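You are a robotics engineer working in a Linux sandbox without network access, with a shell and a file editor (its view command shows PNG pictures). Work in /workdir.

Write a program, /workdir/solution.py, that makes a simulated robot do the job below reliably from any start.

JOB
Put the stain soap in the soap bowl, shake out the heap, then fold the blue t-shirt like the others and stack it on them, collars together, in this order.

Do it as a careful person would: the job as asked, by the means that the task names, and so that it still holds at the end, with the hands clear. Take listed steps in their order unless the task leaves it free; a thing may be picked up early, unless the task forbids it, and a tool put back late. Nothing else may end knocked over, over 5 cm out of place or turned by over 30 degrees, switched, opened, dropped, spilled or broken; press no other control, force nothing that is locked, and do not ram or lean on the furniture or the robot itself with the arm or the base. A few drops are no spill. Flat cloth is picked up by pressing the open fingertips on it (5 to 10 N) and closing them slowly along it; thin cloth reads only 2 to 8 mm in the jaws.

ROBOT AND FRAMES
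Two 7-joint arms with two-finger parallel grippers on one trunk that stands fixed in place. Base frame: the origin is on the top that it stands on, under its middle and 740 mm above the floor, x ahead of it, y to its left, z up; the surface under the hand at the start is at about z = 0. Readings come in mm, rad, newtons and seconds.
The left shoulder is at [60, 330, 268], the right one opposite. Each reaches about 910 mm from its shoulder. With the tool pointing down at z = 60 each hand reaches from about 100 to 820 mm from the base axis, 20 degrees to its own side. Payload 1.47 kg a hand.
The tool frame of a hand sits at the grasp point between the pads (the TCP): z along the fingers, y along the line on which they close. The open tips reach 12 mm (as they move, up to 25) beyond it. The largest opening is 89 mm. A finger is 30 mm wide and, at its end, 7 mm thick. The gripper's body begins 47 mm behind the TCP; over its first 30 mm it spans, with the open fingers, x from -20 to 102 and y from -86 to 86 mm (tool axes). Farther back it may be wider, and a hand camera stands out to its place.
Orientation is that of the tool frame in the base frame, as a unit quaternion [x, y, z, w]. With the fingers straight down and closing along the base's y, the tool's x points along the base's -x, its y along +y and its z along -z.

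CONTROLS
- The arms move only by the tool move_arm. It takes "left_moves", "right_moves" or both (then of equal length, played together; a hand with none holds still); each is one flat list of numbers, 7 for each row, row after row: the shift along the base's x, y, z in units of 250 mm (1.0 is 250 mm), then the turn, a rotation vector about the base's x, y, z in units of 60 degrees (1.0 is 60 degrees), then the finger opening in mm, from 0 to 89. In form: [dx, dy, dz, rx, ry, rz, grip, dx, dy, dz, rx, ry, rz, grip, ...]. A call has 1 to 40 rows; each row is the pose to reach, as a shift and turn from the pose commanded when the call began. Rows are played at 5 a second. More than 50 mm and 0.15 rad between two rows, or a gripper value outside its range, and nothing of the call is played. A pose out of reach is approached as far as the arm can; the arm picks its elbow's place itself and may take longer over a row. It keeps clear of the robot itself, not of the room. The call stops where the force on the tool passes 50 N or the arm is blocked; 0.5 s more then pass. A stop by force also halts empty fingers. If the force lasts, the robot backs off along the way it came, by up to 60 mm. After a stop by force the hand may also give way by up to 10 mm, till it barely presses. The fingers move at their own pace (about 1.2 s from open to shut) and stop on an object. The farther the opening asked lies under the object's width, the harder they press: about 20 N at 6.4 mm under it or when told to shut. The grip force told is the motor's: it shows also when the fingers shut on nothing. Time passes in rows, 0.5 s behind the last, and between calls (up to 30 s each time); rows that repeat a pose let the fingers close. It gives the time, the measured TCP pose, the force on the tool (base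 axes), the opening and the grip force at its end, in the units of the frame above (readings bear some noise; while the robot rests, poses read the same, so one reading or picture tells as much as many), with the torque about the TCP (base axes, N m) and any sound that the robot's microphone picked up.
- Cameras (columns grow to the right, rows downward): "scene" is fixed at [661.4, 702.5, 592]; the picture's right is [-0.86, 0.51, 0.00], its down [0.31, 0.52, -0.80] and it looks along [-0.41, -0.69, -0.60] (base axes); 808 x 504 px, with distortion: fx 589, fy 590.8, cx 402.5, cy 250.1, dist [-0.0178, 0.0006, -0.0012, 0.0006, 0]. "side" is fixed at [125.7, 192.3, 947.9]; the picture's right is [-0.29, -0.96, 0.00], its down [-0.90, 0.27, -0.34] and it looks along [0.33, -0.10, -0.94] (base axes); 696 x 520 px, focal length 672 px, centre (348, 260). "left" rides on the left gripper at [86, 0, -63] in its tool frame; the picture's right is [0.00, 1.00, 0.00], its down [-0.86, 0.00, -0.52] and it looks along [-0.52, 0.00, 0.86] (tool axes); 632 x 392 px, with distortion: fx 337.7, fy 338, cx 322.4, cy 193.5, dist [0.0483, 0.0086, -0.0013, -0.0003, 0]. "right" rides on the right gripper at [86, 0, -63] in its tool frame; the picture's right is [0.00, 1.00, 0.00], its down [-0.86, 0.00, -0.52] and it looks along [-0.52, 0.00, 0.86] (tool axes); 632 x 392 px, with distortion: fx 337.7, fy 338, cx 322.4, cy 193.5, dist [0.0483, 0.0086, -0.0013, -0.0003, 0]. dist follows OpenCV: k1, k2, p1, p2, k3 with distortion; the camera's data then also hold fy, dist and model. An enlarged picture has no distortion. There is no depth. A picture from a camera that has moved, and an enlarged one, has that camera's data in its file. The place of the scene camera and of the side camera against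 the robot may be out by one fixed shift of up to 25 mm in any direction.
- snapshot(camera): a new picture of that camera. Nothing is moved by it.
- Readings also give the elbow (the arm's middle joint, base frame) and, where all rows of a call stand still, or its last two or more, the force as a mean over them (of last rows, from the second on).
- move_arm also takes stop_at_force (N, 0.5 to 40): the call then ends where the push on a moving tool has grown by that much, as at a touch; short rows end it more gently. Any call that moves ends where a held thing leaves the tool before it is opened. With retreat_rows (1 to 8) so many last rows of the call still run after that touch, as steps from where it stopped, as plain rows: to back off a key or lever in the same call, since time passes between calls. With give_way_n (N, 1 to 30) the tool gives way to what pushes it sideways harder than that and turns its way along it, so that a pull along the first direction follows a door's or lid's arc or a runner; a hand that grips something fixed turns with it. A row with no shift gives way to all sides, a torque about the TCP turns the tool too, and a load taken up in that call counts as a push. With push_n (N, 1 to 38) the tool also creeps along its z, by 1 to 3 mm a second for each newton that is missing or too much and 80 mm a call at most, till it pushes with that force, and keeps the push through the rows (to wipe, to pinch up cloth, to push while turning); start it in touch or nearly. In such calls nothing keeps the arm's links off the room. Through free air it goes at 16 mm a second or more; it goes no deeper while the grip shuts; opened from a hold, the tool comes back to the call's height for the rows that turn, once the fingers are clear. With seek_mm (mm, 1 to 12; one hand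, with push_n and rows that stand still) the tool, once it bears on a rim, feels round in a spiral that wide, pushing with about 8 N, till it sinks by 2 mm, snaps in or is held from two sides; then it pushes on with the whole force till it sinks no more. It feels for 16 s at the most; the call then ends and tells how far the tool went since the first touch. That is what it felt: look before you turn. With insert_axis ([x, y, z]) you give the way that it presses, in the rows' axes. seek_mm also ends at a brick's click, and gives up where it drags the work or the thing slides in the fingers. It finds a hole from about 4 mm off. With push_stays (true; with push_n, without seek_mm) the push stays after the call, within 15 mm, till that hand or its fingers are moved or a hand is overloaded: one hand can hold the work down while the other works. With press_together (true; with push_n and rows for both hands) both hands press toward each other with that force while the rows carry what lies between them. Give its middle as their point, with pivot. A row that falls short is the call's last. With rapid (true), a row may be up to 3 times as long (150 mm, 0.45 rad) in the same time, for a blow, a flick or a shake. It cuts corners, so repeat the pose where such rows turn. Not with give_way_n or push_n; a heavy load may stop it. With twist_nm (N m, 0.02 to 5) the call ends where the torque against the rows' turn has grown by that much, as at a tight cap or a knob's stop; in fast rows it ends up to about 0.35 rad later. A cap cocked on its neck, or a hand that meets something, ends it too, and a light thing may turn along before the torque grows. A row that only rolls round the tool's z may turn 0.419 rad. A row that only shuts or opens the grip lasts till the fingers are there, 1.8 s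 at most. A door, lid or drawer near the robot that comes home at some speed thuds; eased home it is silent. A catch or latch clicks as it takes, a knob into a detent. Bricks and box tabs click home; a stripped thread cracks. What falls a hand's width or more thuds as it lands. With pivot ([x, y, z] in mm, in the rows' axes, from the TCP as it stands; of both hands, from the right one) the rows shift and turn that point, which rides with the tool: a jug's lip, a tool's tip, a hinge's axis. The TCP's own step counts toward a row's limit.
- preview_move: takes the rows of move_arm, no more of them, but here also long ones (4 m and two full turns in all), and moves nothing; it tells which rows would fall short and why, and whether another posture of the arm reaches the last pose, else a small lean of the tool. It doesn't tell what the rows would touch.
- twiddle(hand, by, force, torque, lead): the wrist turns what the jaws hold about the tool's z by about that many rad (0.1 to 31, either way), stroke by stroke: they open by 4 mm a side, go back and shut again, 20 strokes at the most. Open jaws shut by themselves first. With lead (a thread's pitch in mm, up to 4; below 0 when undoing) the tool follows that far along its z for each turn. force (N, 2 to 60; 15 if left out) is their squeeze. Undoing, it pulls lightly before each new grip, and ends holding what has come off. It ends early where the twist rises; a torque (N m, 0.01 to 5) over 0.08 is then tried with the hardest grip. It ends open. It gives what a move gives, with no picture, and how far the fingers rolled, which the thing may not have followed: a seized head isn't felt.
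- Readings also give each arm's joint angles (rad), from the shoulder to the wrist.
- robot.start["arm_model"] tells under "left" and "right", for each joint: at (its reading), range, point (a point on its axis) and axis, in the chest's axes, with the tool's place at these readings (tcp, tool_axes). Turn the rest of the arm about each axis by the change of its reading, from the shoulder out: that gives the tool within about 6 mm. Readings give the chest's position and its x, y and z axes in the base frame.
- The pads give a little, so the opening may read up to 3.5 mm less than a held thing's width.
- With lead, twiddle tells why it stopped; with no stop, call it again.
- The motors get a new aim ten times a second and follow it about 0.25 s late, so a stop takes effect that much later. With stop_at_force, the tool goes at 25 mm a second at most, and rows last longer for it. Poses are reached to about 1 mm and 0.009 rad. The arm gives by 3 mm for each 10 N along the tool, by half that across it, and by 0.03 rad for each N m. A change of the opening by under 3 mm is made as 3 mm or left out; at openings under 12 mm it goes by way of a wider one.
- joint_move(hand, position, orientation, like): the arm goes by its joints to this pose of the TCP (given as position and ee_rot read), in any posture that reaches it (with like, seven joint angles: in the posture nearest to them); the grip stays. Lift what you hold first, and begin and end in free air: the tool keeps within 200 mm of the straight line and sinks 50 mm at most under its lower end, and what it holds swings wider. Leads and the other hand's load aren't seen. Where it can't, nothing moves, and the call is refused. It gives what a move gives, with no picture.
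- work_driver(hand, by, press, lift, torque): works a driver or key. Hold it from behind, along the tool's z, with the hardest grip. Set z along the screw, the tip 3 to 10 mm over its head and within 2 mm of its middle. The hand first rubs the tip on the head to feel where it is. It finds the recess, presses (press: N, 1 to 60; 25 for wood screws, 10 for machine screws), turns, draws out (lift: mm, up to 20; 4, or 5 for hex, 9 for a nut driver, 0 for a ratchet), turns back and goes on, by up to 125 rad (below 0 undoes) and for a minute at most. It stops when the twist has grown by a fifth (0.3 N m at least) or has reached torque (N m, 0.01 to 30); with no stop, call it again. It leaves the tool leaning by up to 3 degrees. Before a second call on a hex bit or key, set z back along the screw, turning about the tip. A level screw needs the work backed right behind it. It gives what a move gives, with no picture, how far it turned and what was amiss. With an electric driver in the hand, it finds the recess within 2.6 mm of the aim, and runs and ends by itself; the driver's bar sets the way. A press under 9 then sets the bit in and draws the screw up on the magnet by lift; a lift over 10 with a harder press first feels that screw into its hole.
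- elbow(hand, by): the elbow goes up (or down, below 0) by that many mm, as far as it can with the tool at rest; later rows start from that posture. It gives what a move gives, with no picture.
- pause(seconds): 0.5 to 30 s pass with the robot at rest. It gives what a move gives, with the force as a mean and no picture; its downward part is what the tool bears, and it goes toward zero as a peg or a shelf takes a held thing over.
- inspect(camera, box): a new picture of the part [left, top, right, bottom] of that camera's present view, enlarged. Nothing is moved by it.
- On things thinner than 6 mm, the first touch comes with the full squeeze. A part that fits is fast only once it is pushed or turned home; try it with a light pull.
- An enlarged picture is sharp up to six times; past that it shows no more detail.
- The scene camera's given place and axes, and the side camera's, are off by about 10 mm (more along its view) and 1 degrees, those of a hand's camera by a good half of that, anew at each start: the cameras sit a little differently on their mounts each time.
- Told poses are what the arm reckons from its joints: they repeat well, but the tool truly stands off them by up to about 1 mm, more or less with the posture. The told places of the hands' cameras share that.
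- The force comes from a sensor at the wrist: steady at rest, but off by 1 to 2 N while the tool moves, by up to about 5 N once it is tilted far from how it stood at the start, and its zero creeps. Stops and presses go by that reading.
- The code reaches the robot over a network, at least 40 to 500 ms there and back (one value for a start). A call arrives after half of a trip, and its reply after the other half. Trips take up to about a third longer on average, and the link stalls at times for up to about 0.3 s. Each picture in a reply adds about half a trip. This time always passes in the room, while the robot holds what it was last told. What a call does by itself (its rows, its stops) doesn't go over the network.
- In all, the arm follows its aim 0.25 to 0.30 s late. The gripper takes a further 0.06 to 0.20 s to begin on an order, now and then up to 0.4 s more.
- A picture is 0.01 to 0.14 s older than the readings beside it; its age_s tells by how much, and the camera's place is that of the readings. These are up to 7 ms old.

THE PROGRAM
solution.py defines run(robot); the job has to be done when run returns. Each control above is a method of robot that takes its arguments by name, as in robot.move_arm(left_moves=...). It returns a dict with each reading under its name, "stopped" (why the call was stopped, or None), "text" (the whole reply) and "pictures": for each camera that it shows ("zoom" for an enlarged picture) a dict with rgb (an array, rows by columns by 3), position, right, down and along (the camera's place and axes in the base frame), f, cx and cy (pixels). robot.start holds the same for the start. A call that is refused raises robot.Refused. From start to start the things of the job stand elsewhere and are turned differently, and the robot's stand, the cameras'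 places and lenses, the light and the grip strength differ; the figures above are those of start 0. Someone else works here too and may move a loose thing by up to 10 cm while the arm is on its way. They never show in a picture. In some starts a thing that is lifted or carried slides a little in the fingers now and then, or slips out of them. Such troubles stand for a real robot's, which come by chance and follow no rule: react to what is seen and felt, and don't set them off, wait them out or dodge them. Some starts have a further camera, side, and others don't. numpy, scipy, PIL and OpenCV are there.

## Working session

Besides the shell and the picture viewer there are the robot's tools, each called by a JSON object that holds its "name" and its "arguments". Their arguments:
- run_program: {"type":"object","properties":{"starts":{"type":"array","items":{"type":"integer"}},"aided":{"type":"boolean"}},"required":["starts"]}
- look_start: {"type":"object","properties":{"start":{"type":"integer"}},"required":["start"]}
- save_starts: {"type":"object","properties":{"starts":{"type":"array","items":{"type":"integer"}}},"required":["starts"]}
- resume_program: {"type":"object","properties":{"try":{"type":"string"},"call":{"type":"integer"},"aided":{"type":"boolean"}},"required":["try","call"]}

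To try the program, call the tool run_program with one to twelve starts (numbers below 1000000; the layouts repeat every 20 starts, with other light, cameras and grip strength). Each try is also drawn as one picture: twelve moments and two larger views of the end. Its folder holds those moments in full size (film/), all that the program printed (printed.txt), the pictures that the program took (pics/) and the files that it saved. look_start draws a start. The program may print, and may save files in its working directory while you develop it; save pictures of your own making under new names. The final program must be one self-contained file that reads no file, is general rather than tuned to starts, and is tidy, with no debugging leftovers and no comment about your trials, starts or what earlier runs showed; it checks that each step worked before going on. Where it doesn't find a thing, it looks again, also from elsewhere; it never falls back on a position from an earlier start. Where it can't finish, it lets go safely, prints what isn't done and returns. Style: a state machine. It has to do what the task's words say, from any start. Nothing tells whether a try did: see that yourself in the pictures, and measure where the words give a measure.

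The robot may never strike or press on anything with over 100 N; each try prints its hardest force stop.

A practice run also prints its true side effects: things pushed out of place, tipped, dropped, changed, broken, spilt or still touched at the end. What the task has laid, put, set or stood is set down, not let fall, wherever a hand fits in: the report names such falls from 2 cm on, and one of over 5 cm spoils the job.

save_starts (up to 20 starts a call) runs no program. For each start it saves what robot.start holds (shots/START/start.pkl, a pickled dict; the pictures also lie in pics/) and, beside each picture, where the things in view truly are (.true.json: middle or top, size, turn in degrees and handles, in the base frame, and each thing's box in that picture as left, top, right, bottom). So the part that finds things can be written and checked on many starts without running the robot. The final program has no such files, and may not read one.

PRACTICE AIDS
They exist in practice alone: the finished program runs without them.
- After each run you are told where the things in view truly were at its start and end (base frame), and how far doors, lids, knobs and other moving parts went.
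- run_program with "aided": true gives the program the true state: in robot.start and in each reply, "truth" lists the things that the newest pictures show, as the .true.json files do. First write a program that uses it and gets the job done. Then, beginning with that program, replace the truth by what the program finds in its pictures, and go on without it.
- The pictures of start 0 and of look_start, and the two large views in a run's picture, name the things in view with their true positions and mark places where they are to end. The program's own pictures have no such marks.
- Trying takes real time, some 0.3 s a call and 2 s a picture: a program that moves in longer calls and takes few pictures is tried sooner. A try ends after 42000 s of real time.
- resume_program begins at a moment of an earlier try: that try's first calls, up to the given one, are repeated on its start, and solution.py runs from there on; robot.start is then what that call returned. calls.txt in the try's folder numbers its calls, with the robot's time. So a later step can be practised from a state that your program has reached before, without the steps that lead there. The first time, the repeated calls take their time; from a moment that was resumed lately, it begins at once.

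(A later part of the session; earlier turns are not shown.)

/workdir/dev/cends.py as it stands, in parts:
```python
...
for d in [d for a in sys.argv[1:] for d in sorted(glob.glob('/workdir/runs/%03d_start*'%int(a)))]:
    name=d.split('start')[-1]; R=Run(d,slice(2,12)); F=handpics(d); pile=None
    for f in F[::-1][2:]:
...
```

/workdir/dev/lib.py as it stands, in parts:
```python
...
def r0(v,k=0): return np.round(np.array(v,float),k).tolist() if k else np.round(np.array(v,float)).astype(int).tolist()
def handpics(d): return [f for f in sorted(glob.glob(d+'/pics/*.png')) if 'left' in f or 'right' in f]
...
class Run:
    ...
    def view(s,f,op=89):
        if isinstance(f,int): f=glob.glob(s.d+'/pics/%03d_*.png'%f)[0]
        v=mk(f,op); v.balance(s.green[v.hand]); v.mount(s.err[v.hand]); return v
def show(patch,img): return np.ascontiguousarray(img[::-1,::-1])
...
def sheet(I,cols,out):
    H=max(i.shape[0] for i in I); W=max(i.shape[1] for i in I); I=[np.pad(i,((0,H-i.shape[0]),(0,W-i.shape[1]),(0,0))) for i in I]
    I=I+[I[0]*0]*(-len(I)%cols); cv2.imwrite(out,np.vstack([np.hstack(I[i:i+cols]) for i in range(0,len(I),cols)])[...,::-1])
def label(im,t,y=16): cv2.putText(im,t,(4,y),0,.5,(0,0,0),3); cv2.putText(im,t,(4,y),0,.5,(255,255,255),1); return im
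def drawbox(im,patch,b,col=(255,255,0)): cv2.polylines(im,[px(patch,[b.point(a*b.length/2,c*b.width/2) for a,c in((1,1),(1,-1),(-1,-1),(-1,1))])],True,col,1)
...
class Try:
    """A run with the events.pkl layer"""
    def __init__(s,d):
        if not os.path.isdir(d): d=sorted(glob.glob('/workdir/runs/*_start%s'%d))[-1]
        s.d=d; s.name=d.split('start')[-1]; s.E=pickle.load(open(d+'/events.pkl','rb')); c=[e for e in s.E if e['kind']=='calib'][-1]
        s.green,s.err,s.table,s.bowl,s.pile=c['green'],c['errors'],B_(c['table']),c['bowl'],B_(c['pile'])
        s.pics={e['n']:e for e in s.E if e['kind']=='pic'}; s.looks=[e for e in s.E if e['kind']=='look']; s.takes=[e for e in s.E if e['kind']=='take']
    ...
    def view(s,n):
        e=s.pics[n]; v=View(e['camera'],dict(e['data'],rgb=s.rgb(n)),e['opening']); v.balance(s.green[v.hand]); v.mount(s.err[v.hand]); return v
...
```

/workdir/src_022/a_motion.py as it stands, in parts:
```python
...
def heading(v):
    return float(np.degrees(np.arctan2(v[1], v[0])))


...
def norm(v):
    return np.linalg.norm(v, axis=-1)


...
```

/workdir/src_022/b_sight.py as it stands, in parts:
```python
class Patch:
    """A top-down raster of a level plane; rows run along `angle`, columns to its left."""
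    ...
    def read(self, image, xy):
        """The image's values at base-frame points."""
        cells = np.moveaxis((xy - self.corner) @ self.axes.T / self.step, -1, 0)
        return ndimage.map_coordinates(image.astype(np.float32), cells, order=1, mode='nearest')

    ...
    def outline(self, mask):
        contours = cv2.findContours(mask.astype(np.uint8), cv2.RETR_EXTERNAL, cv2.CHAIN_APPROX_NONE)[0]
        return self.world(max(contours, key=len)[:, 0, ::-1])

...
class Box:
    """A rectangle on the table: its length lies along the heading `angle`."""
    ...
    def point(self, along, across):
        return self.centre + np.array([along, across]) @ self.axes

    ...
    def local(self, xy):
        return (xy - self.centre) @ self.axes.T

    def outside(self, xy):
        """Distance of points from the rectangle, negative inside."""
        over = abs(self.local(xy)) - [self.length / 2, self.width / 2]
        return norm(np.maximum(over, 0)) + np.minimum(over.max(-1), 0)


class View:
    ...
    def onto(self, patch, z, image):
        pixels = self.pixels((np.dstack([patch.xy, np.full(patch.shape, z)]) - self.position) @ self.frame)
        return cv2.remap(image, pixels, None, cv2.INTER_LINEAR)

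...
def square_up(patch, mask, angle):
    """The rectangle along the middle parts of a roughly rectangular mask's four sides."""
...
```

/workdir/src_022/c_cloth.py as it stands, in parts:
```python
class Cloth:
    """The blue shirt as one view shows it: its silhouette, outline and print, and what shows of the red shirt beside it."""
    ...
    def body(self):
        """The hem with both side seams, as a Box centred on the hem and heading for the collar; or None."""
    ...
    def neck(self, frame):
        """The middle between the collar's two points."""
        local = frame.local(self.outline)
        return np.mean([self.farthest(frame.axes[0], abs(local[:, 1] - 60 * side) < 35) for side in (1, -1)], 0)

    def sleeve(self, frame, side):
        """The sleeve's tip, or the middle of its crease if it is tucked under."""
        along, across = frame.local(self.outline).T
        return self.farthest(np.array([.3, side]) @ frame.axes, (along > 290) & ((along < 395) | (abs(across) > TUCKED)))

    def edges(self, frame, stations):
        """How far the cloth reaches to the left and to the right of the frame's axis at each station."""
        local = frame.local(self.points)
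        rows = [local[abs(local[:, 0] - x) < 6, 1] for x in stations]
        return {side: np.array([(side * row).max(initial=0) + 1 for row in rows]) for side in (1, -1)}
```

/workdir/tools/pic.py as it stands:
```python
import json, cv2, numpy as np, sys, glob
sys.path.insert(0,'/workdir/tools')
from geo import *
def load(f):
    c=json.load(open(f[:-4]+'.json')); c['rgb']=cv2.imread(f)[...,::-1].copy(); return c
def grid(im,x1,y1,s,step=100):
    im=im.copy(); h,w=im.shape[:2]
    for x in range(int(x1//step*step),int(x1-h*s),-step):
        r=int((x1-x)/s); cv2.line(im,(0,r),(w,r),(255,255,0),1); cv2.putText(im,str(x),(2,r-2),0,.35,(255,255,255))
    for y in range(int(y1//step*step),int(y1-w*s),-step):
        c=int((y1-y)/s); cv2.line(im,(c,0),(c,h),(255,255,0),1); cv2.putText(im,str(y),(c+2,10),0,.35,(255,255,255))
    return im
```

View /workdir/view/a.png

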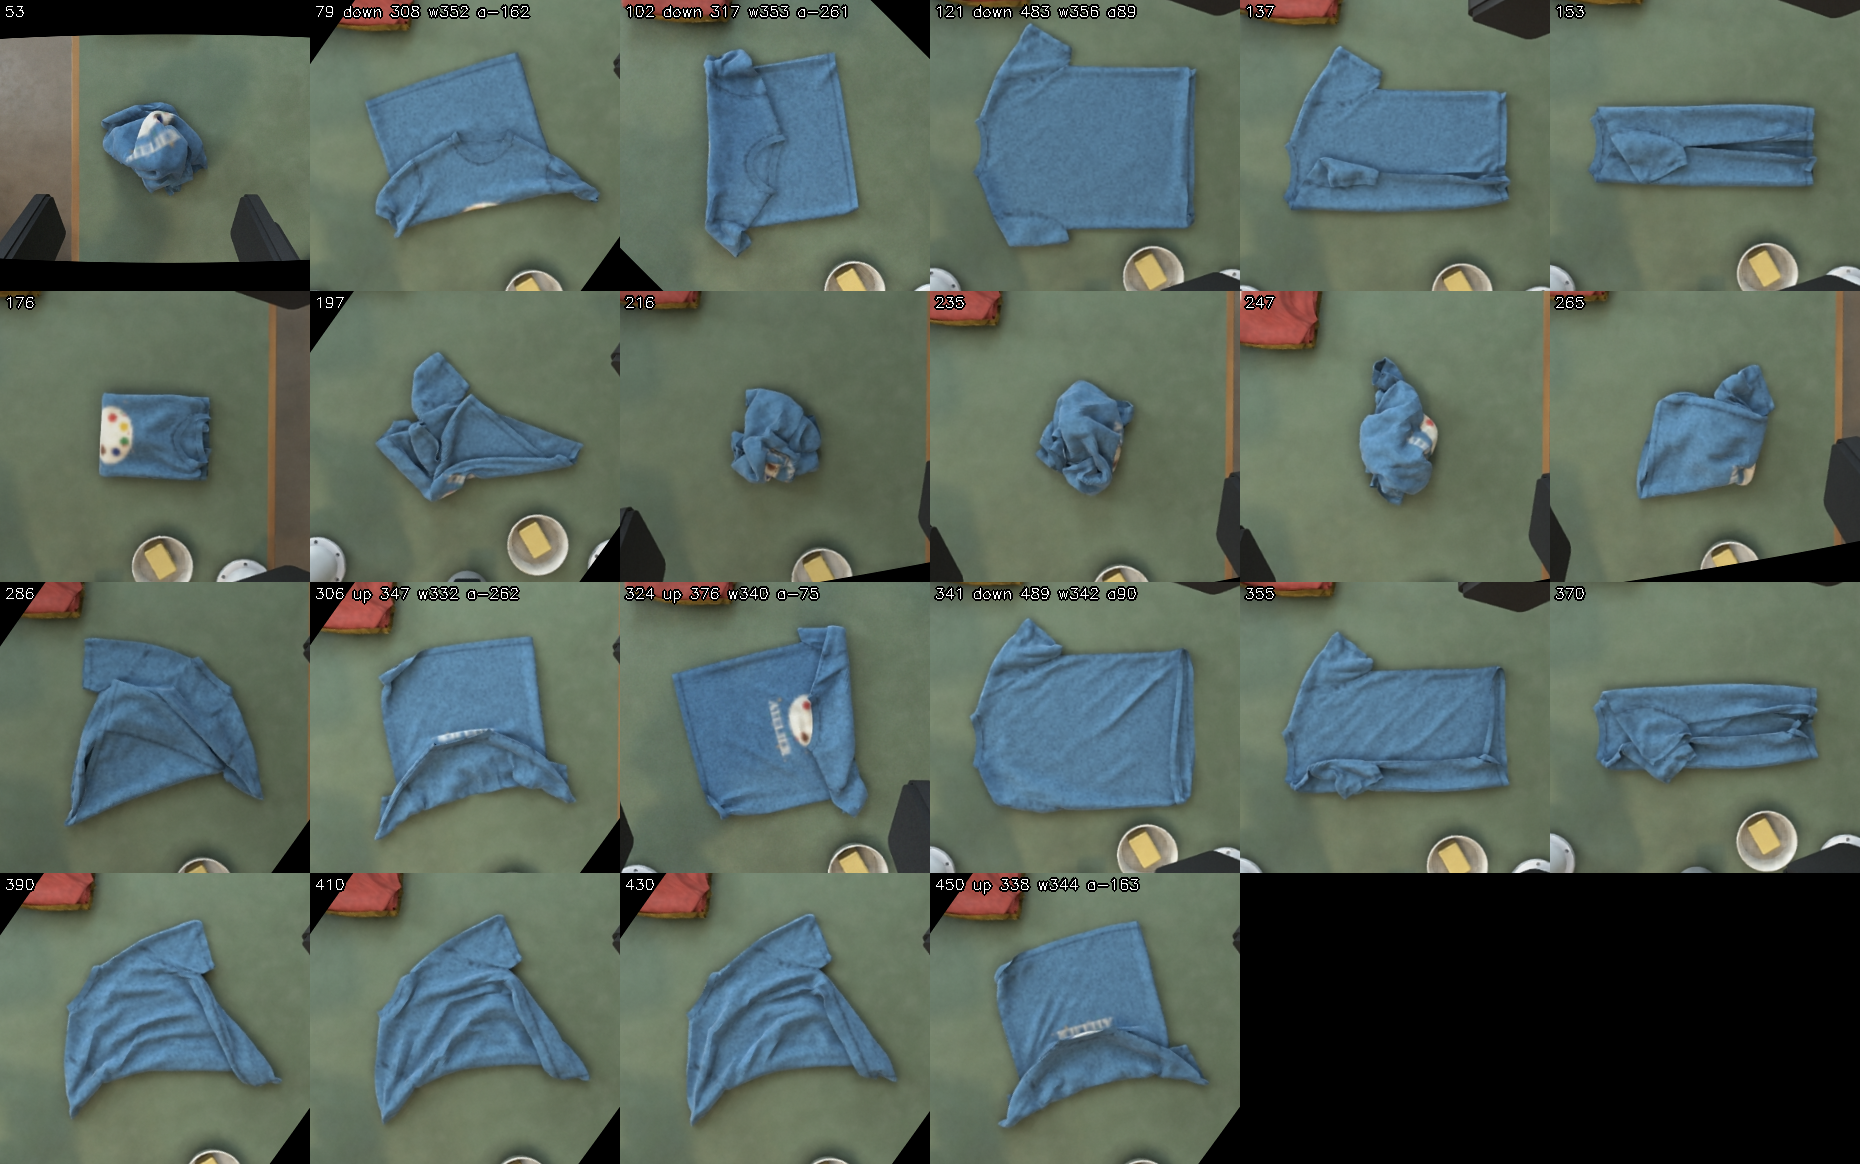

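View /workdir/view/b.png

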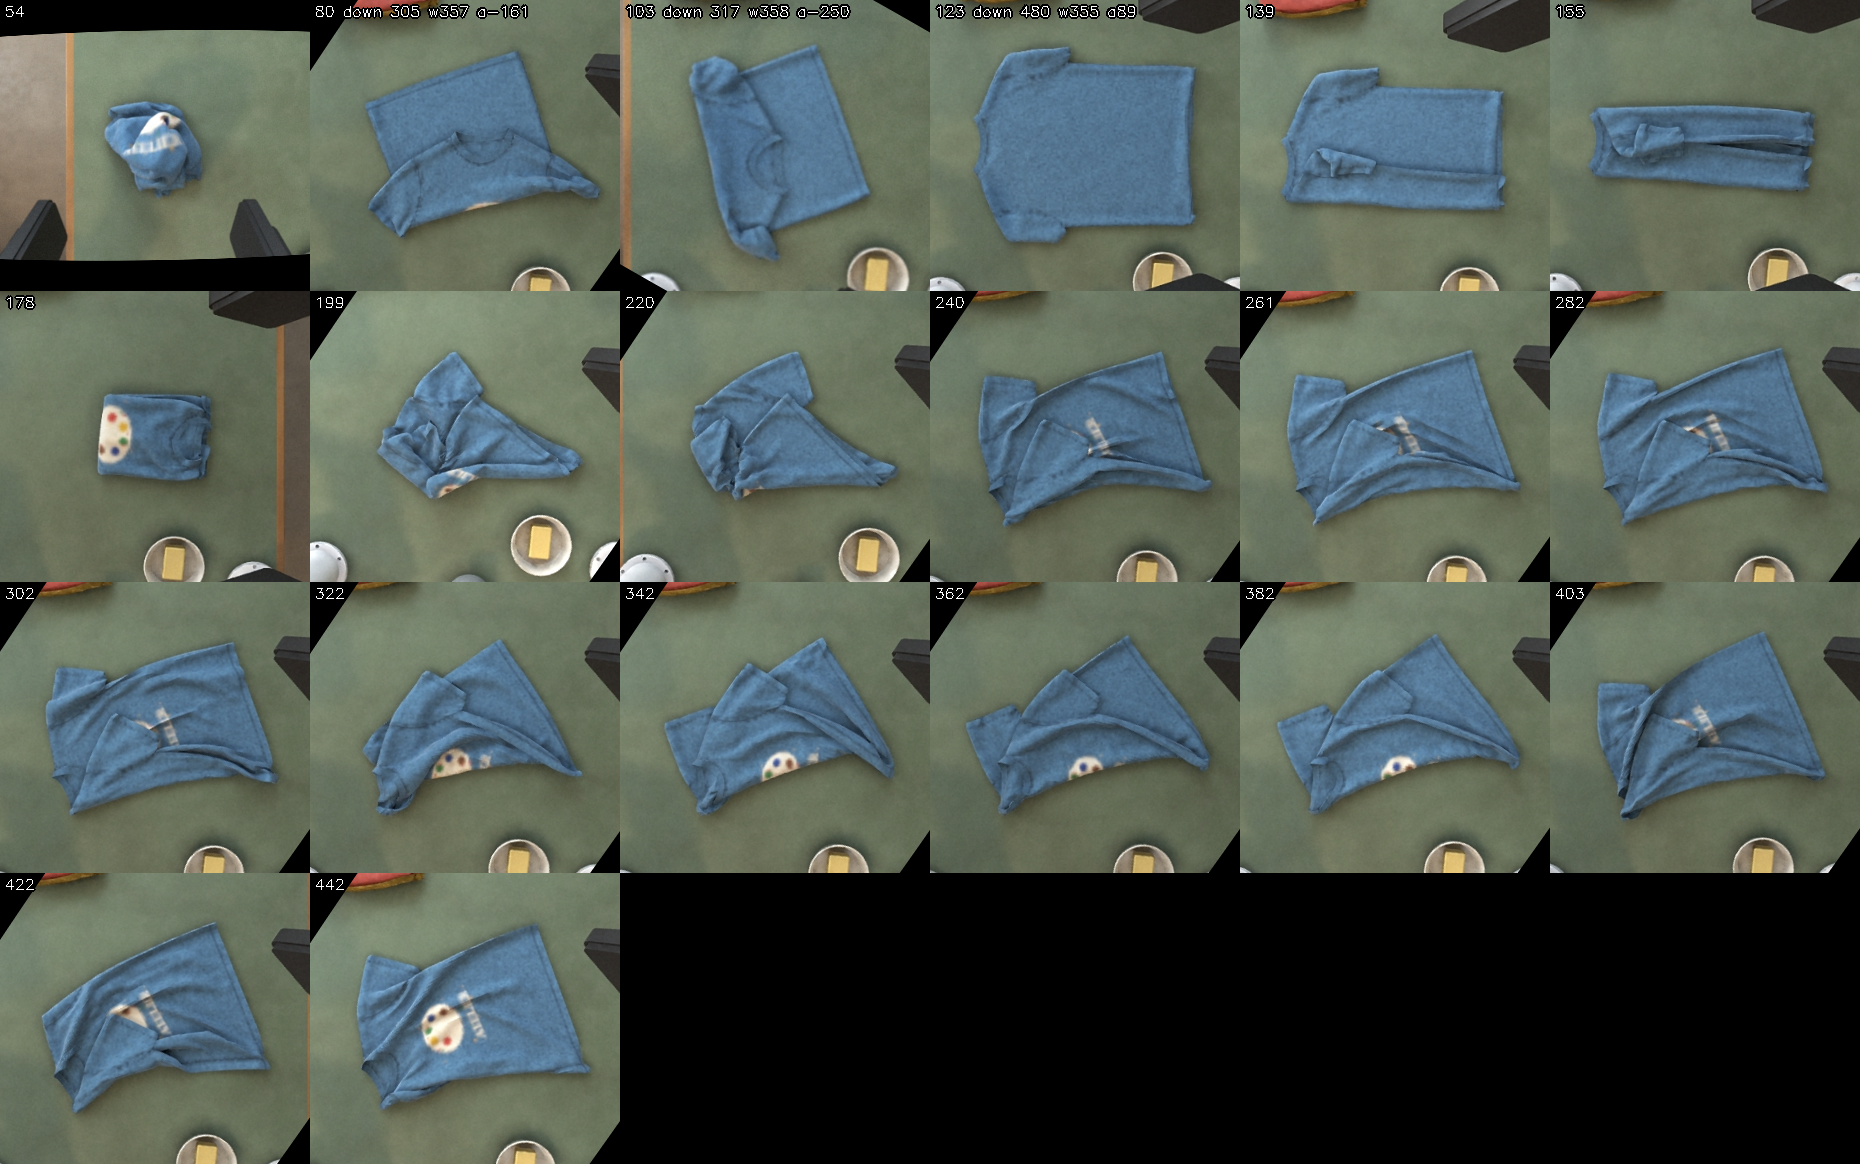

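View /workdir/view/c.png

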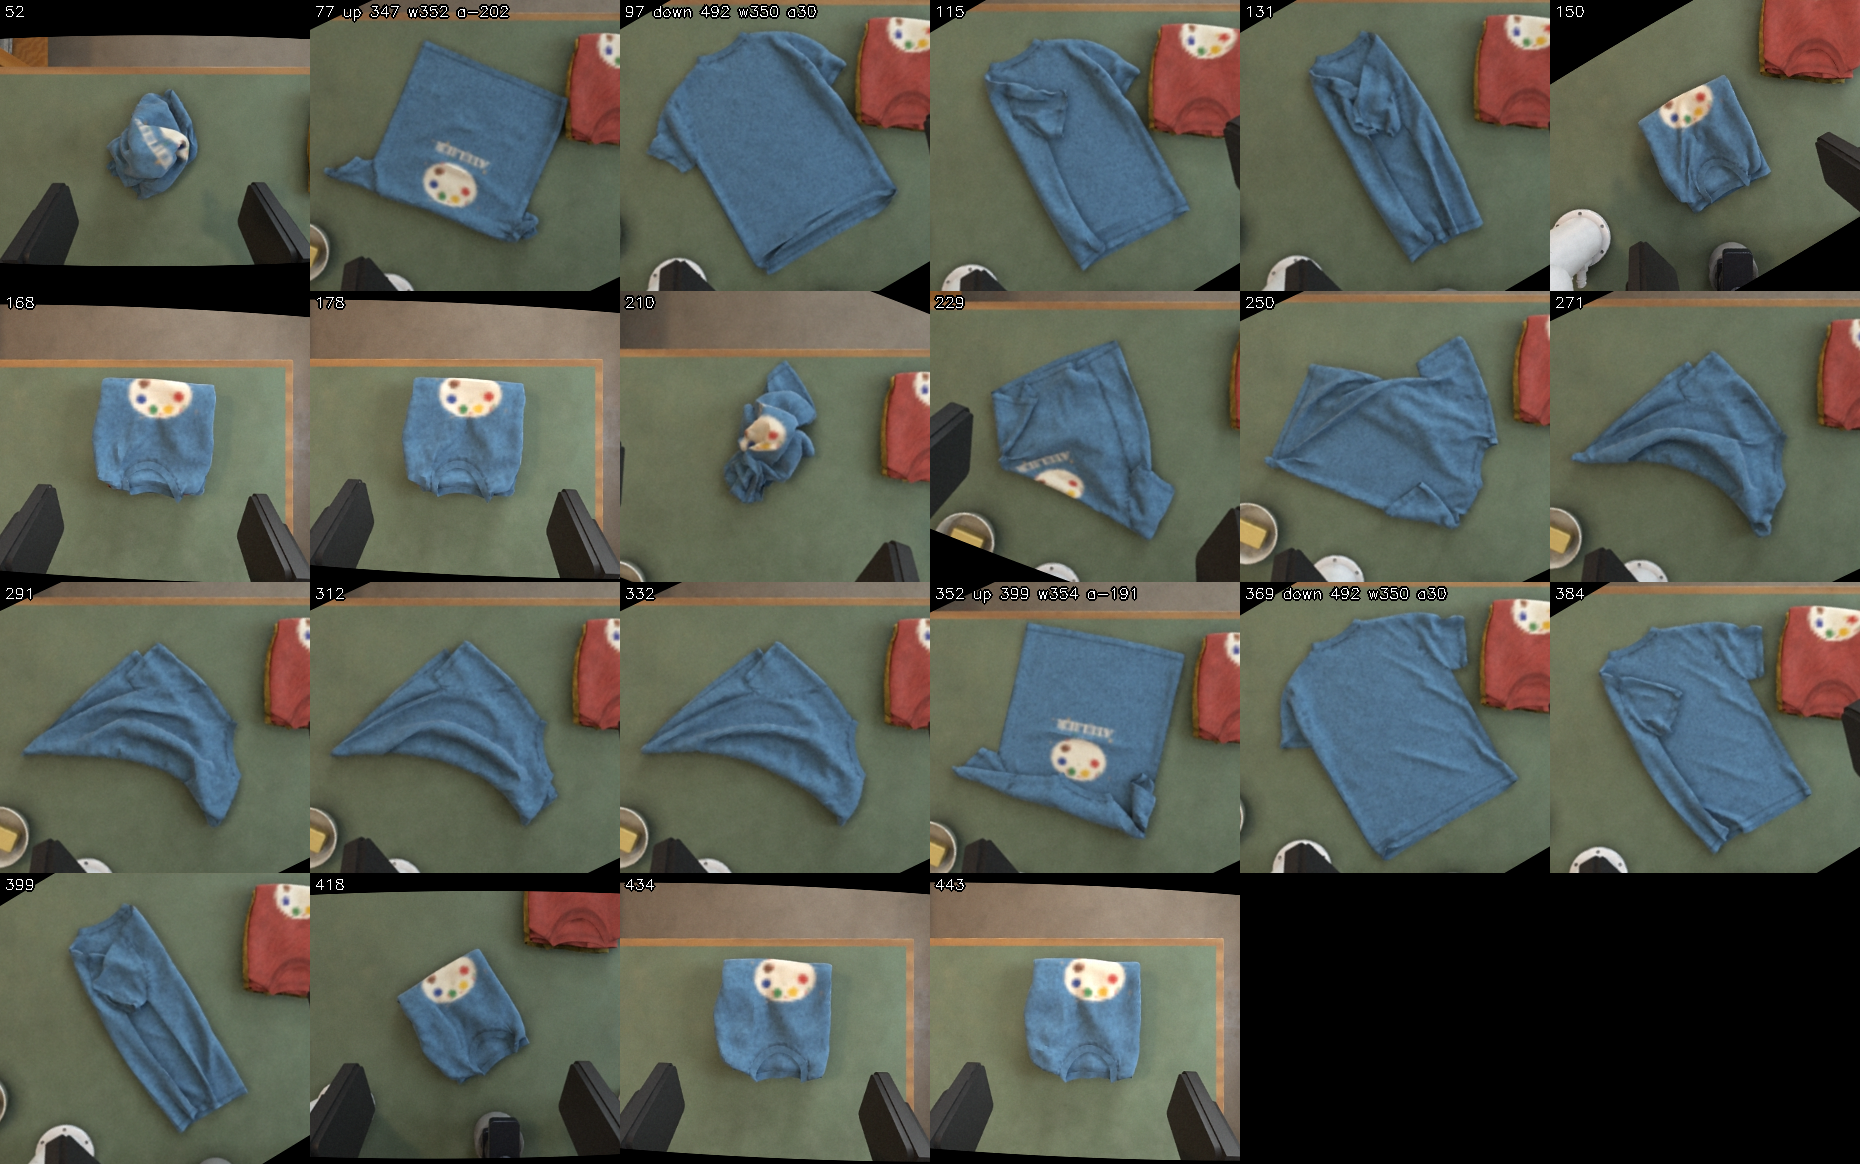

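```bash
cd /workdir; cat > dev/cpk.py <<'E'
exec(open('/workdir/dev/lib.py').read())
I=[]
for a in sys.argv[1:]:
    s,n,z,ang=a.split(':'); d=glob.glob('/workdir/runs/*_start%s'%s)[-1]; R=Run(d,slice(2,12)); v=R.view(int(n)); z=float(z); c=Cloth(v,R.table,z); b=square_up(c.patch,c.mask,float(ang))
    al,ac=b.local(c.patch.xy[c.motif]).T; fill=(b.outside(c.points)<0).sum()/(b.length*b.width)
    print(a,'%.0fx%.0f'%(b.length,b.width),'at',r0([*b.centre,b.angle]),'out %.0f fill %.3f'%(b.outside(c.outline).max(),fill),'print',len(al),r0([al.min(),ac.mean()]) if len(al) else '')
    q=Patch(b.centre,(155,150),.75,b.angle); im=show(q,v.onto(q,z,v.rgb)); drawbox(im,q,b); I.append(label(im,a))
sheet(I,4,'/workdir/view/b.png')
E
python dev/cpk.py 462:176:14:90 482:176:14:90 492:178:14:90 481:150:14:30 481:168:55:0 481:178:55:0 481:418:14:30 481:443:55:0; sed -i "s/    name=d.split('start')\[-1\]; R=Run/    if 'Not done' in open(d+'\/printed.txt').read(): continue\n&/" dev/cends.py; python dev/cends.py 23; grep -n "" runs/023_start482/calls.txt | sed -n 170,232p | tr '\n' ';'
```

```text
462:176:14:90 231x213 at [389, -125, 86] out 13 fill 0.942 print 5105 [53, 0]
482:176:14:90 235x182 at [394, -131, 88] out 4 fill 0.986 print 5706 [48, 1]
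492:178:14:90 237x183 at [400, -110, 86] out 5 fill 0.969 print 5600 [49, 5]
481:150:14:30 237x218 at [264, 59, 27] out 5 fill 0.962 print 5272 [52, -2]
481:168:55:0 225x233 at [528, -165, -5] out 14 fill 0.961 print 6796 [35, -2]
481:178:55:0 229x234 at [529, -165, -5] out 12 fill 0.957 print 6893 [36, -4]
481:418:14:30 236x212 at [256, 69, 31] out 9 fill 0.967 print 6350 [42, -12]
481:443:55:0 236x226 at [522, -163, -3] out 10 fill 0.949 print 7115 [33, -16]
465 pile [491, -529, 23, 228, 206] stack 231x205 at [0, 5] turn 1.6 corner off 8 out 7 beyond pile 3 fill 0.953 print across -6 0 troubles
470 pile [483, -384, 7, 227, 205] stack 233x216 at [4, 2] turn -2.7 corner off 12 out 10 beyond pile 5 fill 0.960 print across 6 0 troubles
471 pile [513, -503, 12, 227, 205] stack 232x210 at [4, 1] turn 1.4 corner off 9 out 6 beyond pile 3 fill 0.946 print across -1 0 troubles
475 pile [507, -480, 15, 228, 206] stack 236x217 at [-5, -8] turn 1.5 corner off 17 out 3 beyond pile 13 fill 0.952 print across 0 0 troubles
476 pile [508, -199, -20, 229, 205] stack 233x213 at [1, 3] turn -1.9 corner off 10 out 9 beyond pile 5 fill 0.967 print across -6 0 troubles
477 pile [511, -367, -15, 228, 205] stack 233x216 at [0, -3] turn 1.5 corner off 11 out 10 beyond pile 7 fill 0.948 print across -3 0 troubles
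478 pile [447, -239, 28, 229, 206] stack 234x207 at [1, -7] turn -1.4 corner off 10 out 6 beyond pile 8 fill 0.970 print across -2 0 troubles
479 pile [508, -405, -14, 227, 205] stack 233x209 at [-3, -6] turn -0.9 corner off 10 out 9 beyond pile 8 fill 0.962 print across 2 0 troubles
481 pile [522, -165, -3, 227, 204] stack 235x226 at [0, 2] turn -0.5 corner off 14 out 11 beyond pile 14 fill 0.949 print across -16 0 troubles
483 pile [520, -511, 6, 228, 205] stack 230x193 at [0, 5] turn 4.4 corner off 20 out 10 beyond pile 10 fill 0.962 print across 5 0 troubles
170:170 410.3 s move_arm;171:171 413.4 s move_arm;172:172 416.1 s joint_move;173:173 421.0 s move_arm;174:174 424.9 s move_arm;175:175 426.2 s move_arm;176:176 427.5 s move_arm;177:177 430.6 s joint_move;178:178 432.7 s move_arm;179:179 435.6 s joint_move;180:180 435.8 s snapshot;181:181 439.5 s joint_move;182:182 441.2 s move_arm;183:183 444.4 s joint_move;184:184 448.2 s joint_move;185:185 448.4 s preview_move;186:186 449.9 s move_arm;187:187 453.9 s move_arm;188:188 456.8 s move_arm;189:189 459.0 s joint_move;190:190 462.7 s move_arm;191:191 467.0 s move_arm;192:192 468.3 s move_arm;193:193 469.6 s move_arm;194:194 471.8 s joint_move;195:195 474.7 s move_arm;196:196 477.6 s joint_move;197:197 477.8 s snapshot;198:198 479.3 s move_arm;199:199 482.3 s joint_move;200:200 484.3 s joint_move;201:201 484.4 s preview_move;202:202 485.9 s move_arm;203:203 491.0 s move_arm;204:204 499.2 s move_arm;205:205 502.1 s move_arm;206:206 504.3 s joint_move;207:207 507.2 s joint_move;208:208 507.4 s snapshot;209:209 511.2 s joint_move;210:210 512.9 s move_arm;211:211 515.9 s joint_move;212:212 519.2 s joint_move;213:213 519.4 s preview_move;214:214 520.9 s move_arm;215:215 525.0 s move_arm;216:216 527.6 s move_arm;217:217 529.1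 s move_arm;218:218 532.0 s move_arm;219:219 537.5 s move_arm;220:220 541.5 s move_arm;221:221 544.0 s joint_move;222:222 548.2 s joint_move;223:223 549.8 s move_arm;224:224 552.8 s joint_move;225:225 552.9 s snapshot;226:226 556.2 s joint_move;227:227 557.7 s move_arm;228:228 560.0 s joint_move;229:229 562.8 s joint_move;230:230 562.9 s preview_move;231:231 565.2 s move_arm;232:232 572.3 s move_arm;
```

View /workdir/view/b.png

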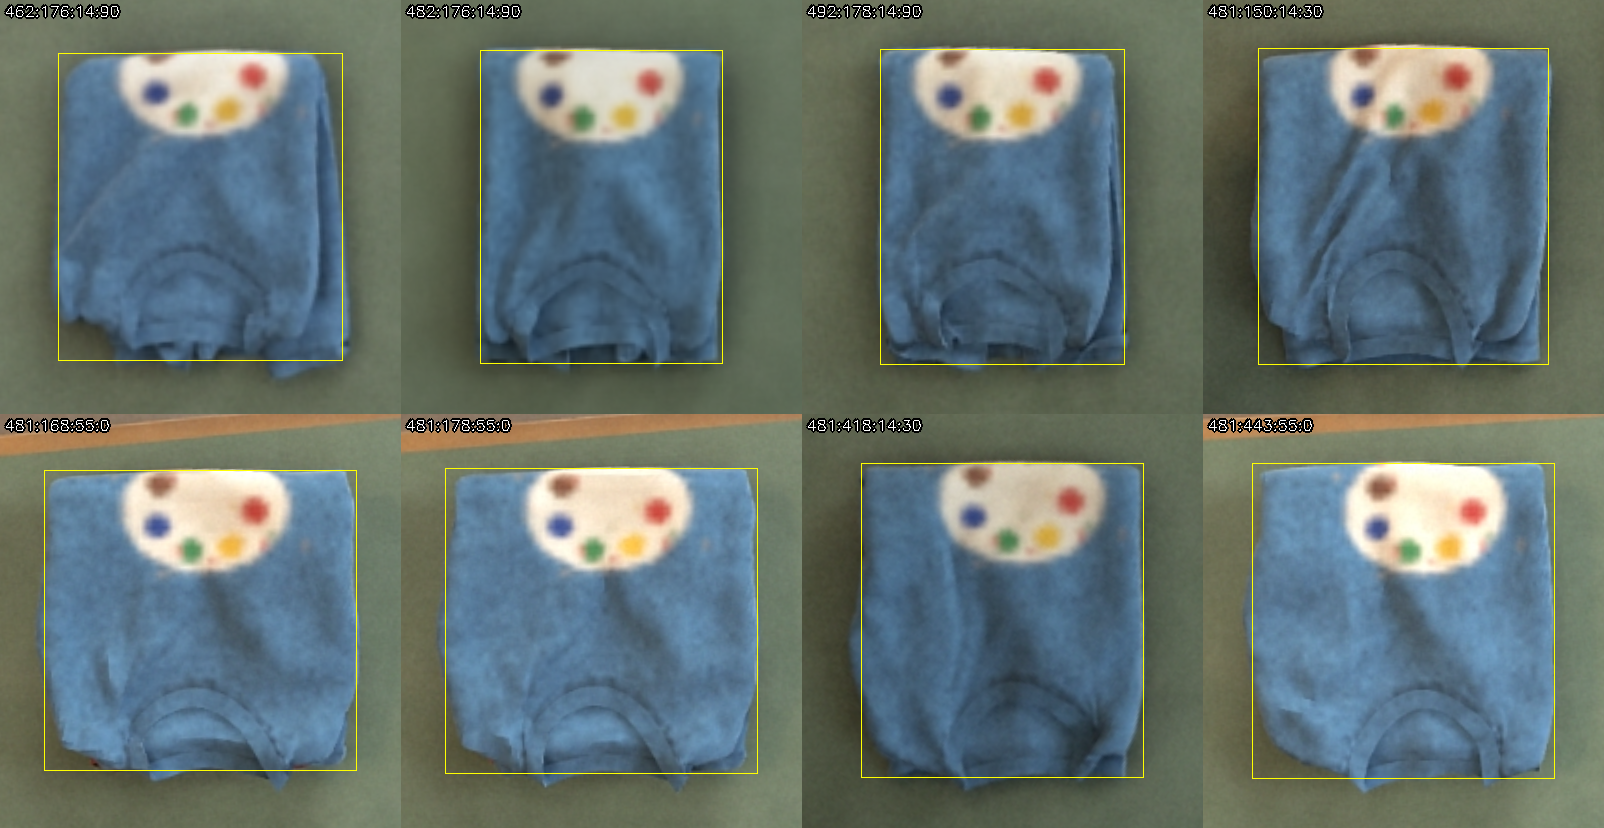

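View /workdir/view/a.png

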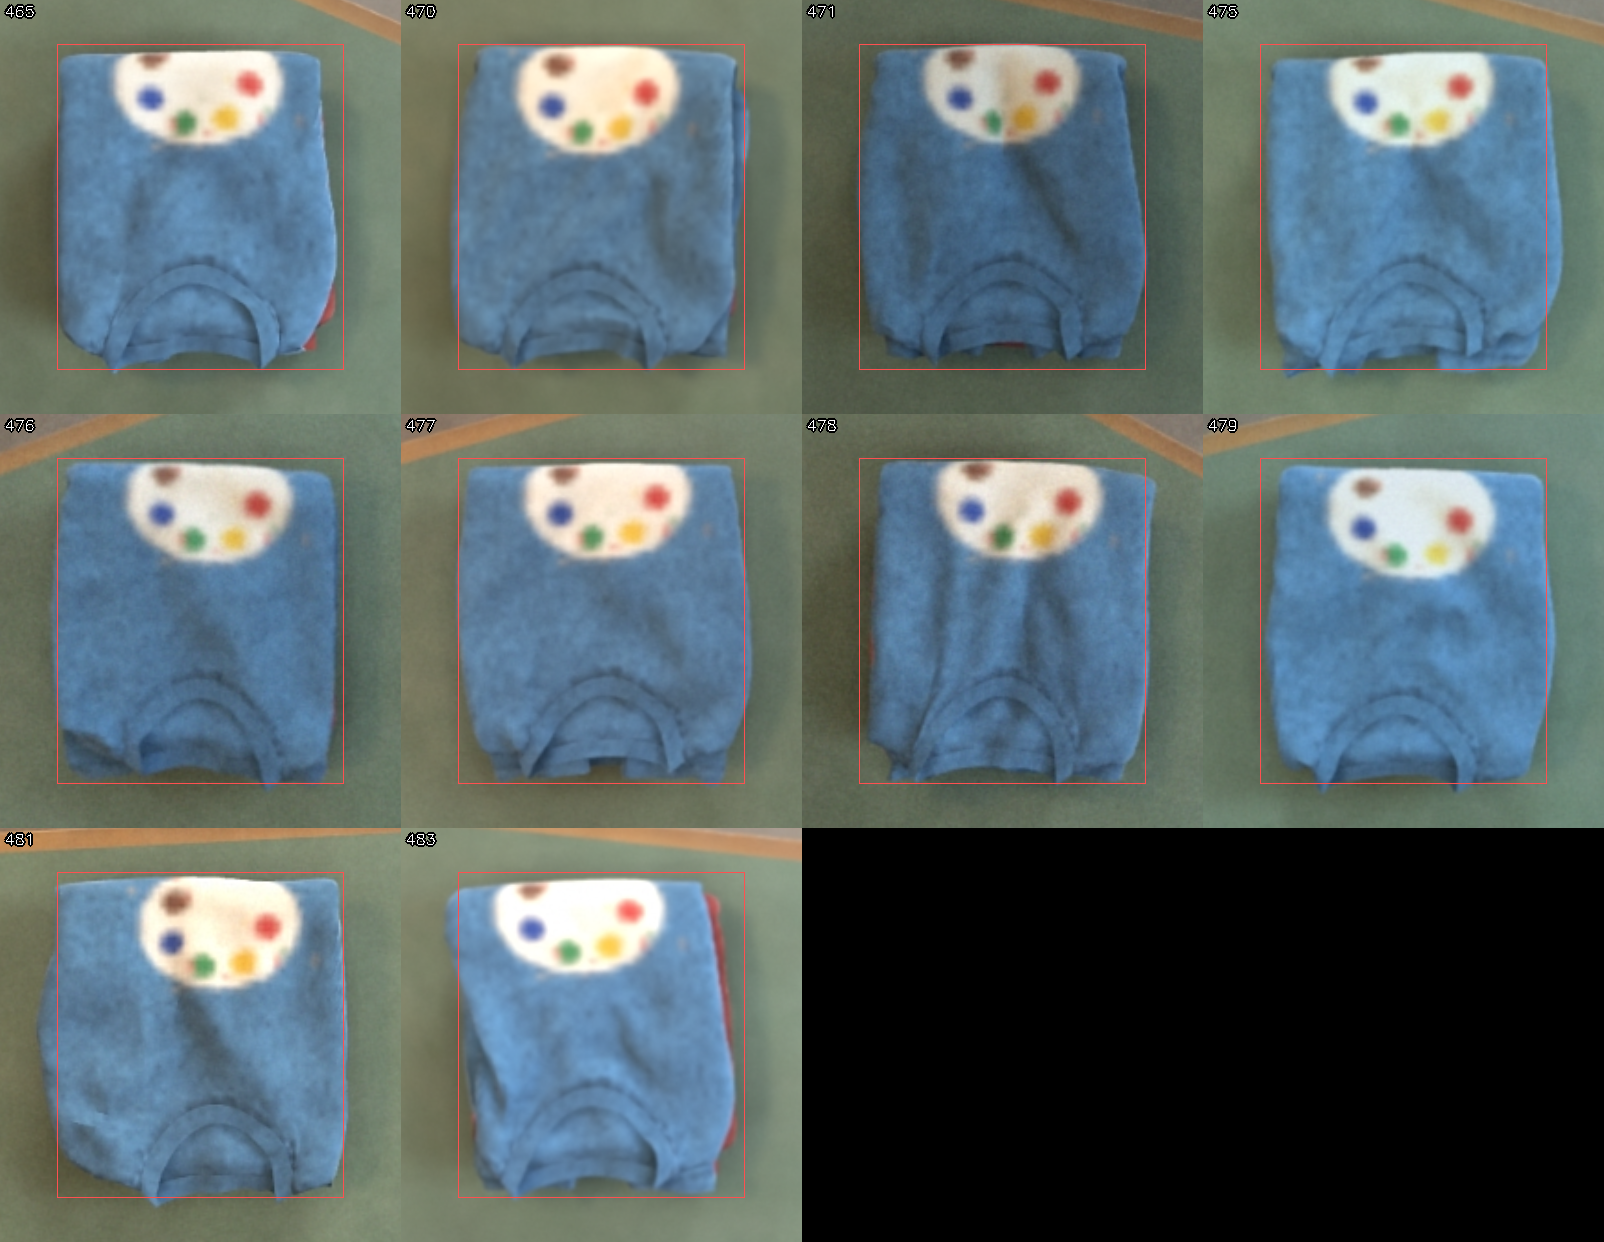

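```bash
cd /workdir; cat > dev/w_data.py <<'E'
# collects flat -> side 1 -> side 2 -> packet -> stack silhouettes of all runs
exec(open('/workdir/dev/lib.py').read())
out=[]; part=int(sys.argv[1])
def slim(c): return dict(outline=c.outline.astype(np.float32),points=c.points[::1].astype(np.float32)[np.all(np.round((c.points-c.patch.corner))%2==0,1)])
for i,d in enumerate(sorted(glob.glob('/workdir/runs/01[89]_*')+glob.glob('/workdir/runs/02[0-9]_*'))):
    if i%2!=part: continue
    name=d.split('start')[-1]
    if os.path.exists(d+'/events.pkl'):
        T=Try(d); table=T.table; V=[(l['n'],lambda n=l['n']:T.view(n)) for l in T.looks]
    else:
        R=Run(d,slice(2,12)); table=R.table; V=[(int(os.path.basename(f)[:3]),lambda f=f:R.view(f)) for f in handpics(d)[17:]]
    seq=[]
    for n,f in V:
        v=f()
        try: c=Cloth(v,table,4)
        except Exception: continue
        if not c.whole: continue
        seq.append((n,v,c))
    for k,(n,v,c) in enumerate(seq[:-2]):
        b=c.body()
        if not b or b.face_up or norm(c.neck(b)-b.centre)<465: continue
        fr=Box(b.centre,heading(c.neck(b)-b.centre),norm(c.neck(b)-b.centre),b.width); st=np.linspace(25,fr.length-60,12)
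        c1,c2=[Cloth(x[1],table,6) for x in seq[k+1:k+3]]; E=[x.edges(fr,st) for x in (c,c1,c2)]
        w=[np.median(e[1]+e[-1]) for e in E]
        if not(230<w[1]<310 and 150<w[2]<240): continue
        r=dict(run=d.split('/')[-1][:3],name=name,n=n,frame=[*fr.centre,fr.angle,fr.length,fr.width],E=E,sleeves=[{s:fr.local(x.sleeve(fr,s)) for s in (1,-1)} for x in (c,c1)],necks=[fr.local(x.neck(fr)) for x in (c,c1,c2)])
        try:
            s=square_up(c2.patch,c2.mask,fr.angle); r['strip']=s.width; p=Cloth(seq[k+3][1],table,14); r['packet']=square_up(p.patch,p.mask,fr.angle).width
        except Exception: pass
        q=Patch(fr.point(240,0),(270,290),2.0,fr.angle); r['ims']=[show(q,x[1].onto(q,5,x[1].rgb)) for x in seq[k:k+4]]
        out.append(r); print(name,n,r0(w),flush=True)
pickle.dump(out,open('/workdir/view/w%d.pkl'%part,'wb'))
E
python dev/w_data.py 0 > view/w0.txt 2>&1 & python dev/w_data.py 1 > view/w1.txt 2>&1; wait; wc -l view/w?.txt; tail -n 3 view/w?.txt
```

```text
  40 view/w0.txt
  38 view/w1.txt
  78 total
==> view/w0.txt <==
481 97 [356, 280, 204]
481 369 [353, 289, 198]
483 100 [355, 268, 186]

==> view/w1.txt <==
482 121 [360, 268, 178]
482 341 [343, 270, 184]
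492 123 [360, 268, 175]
```

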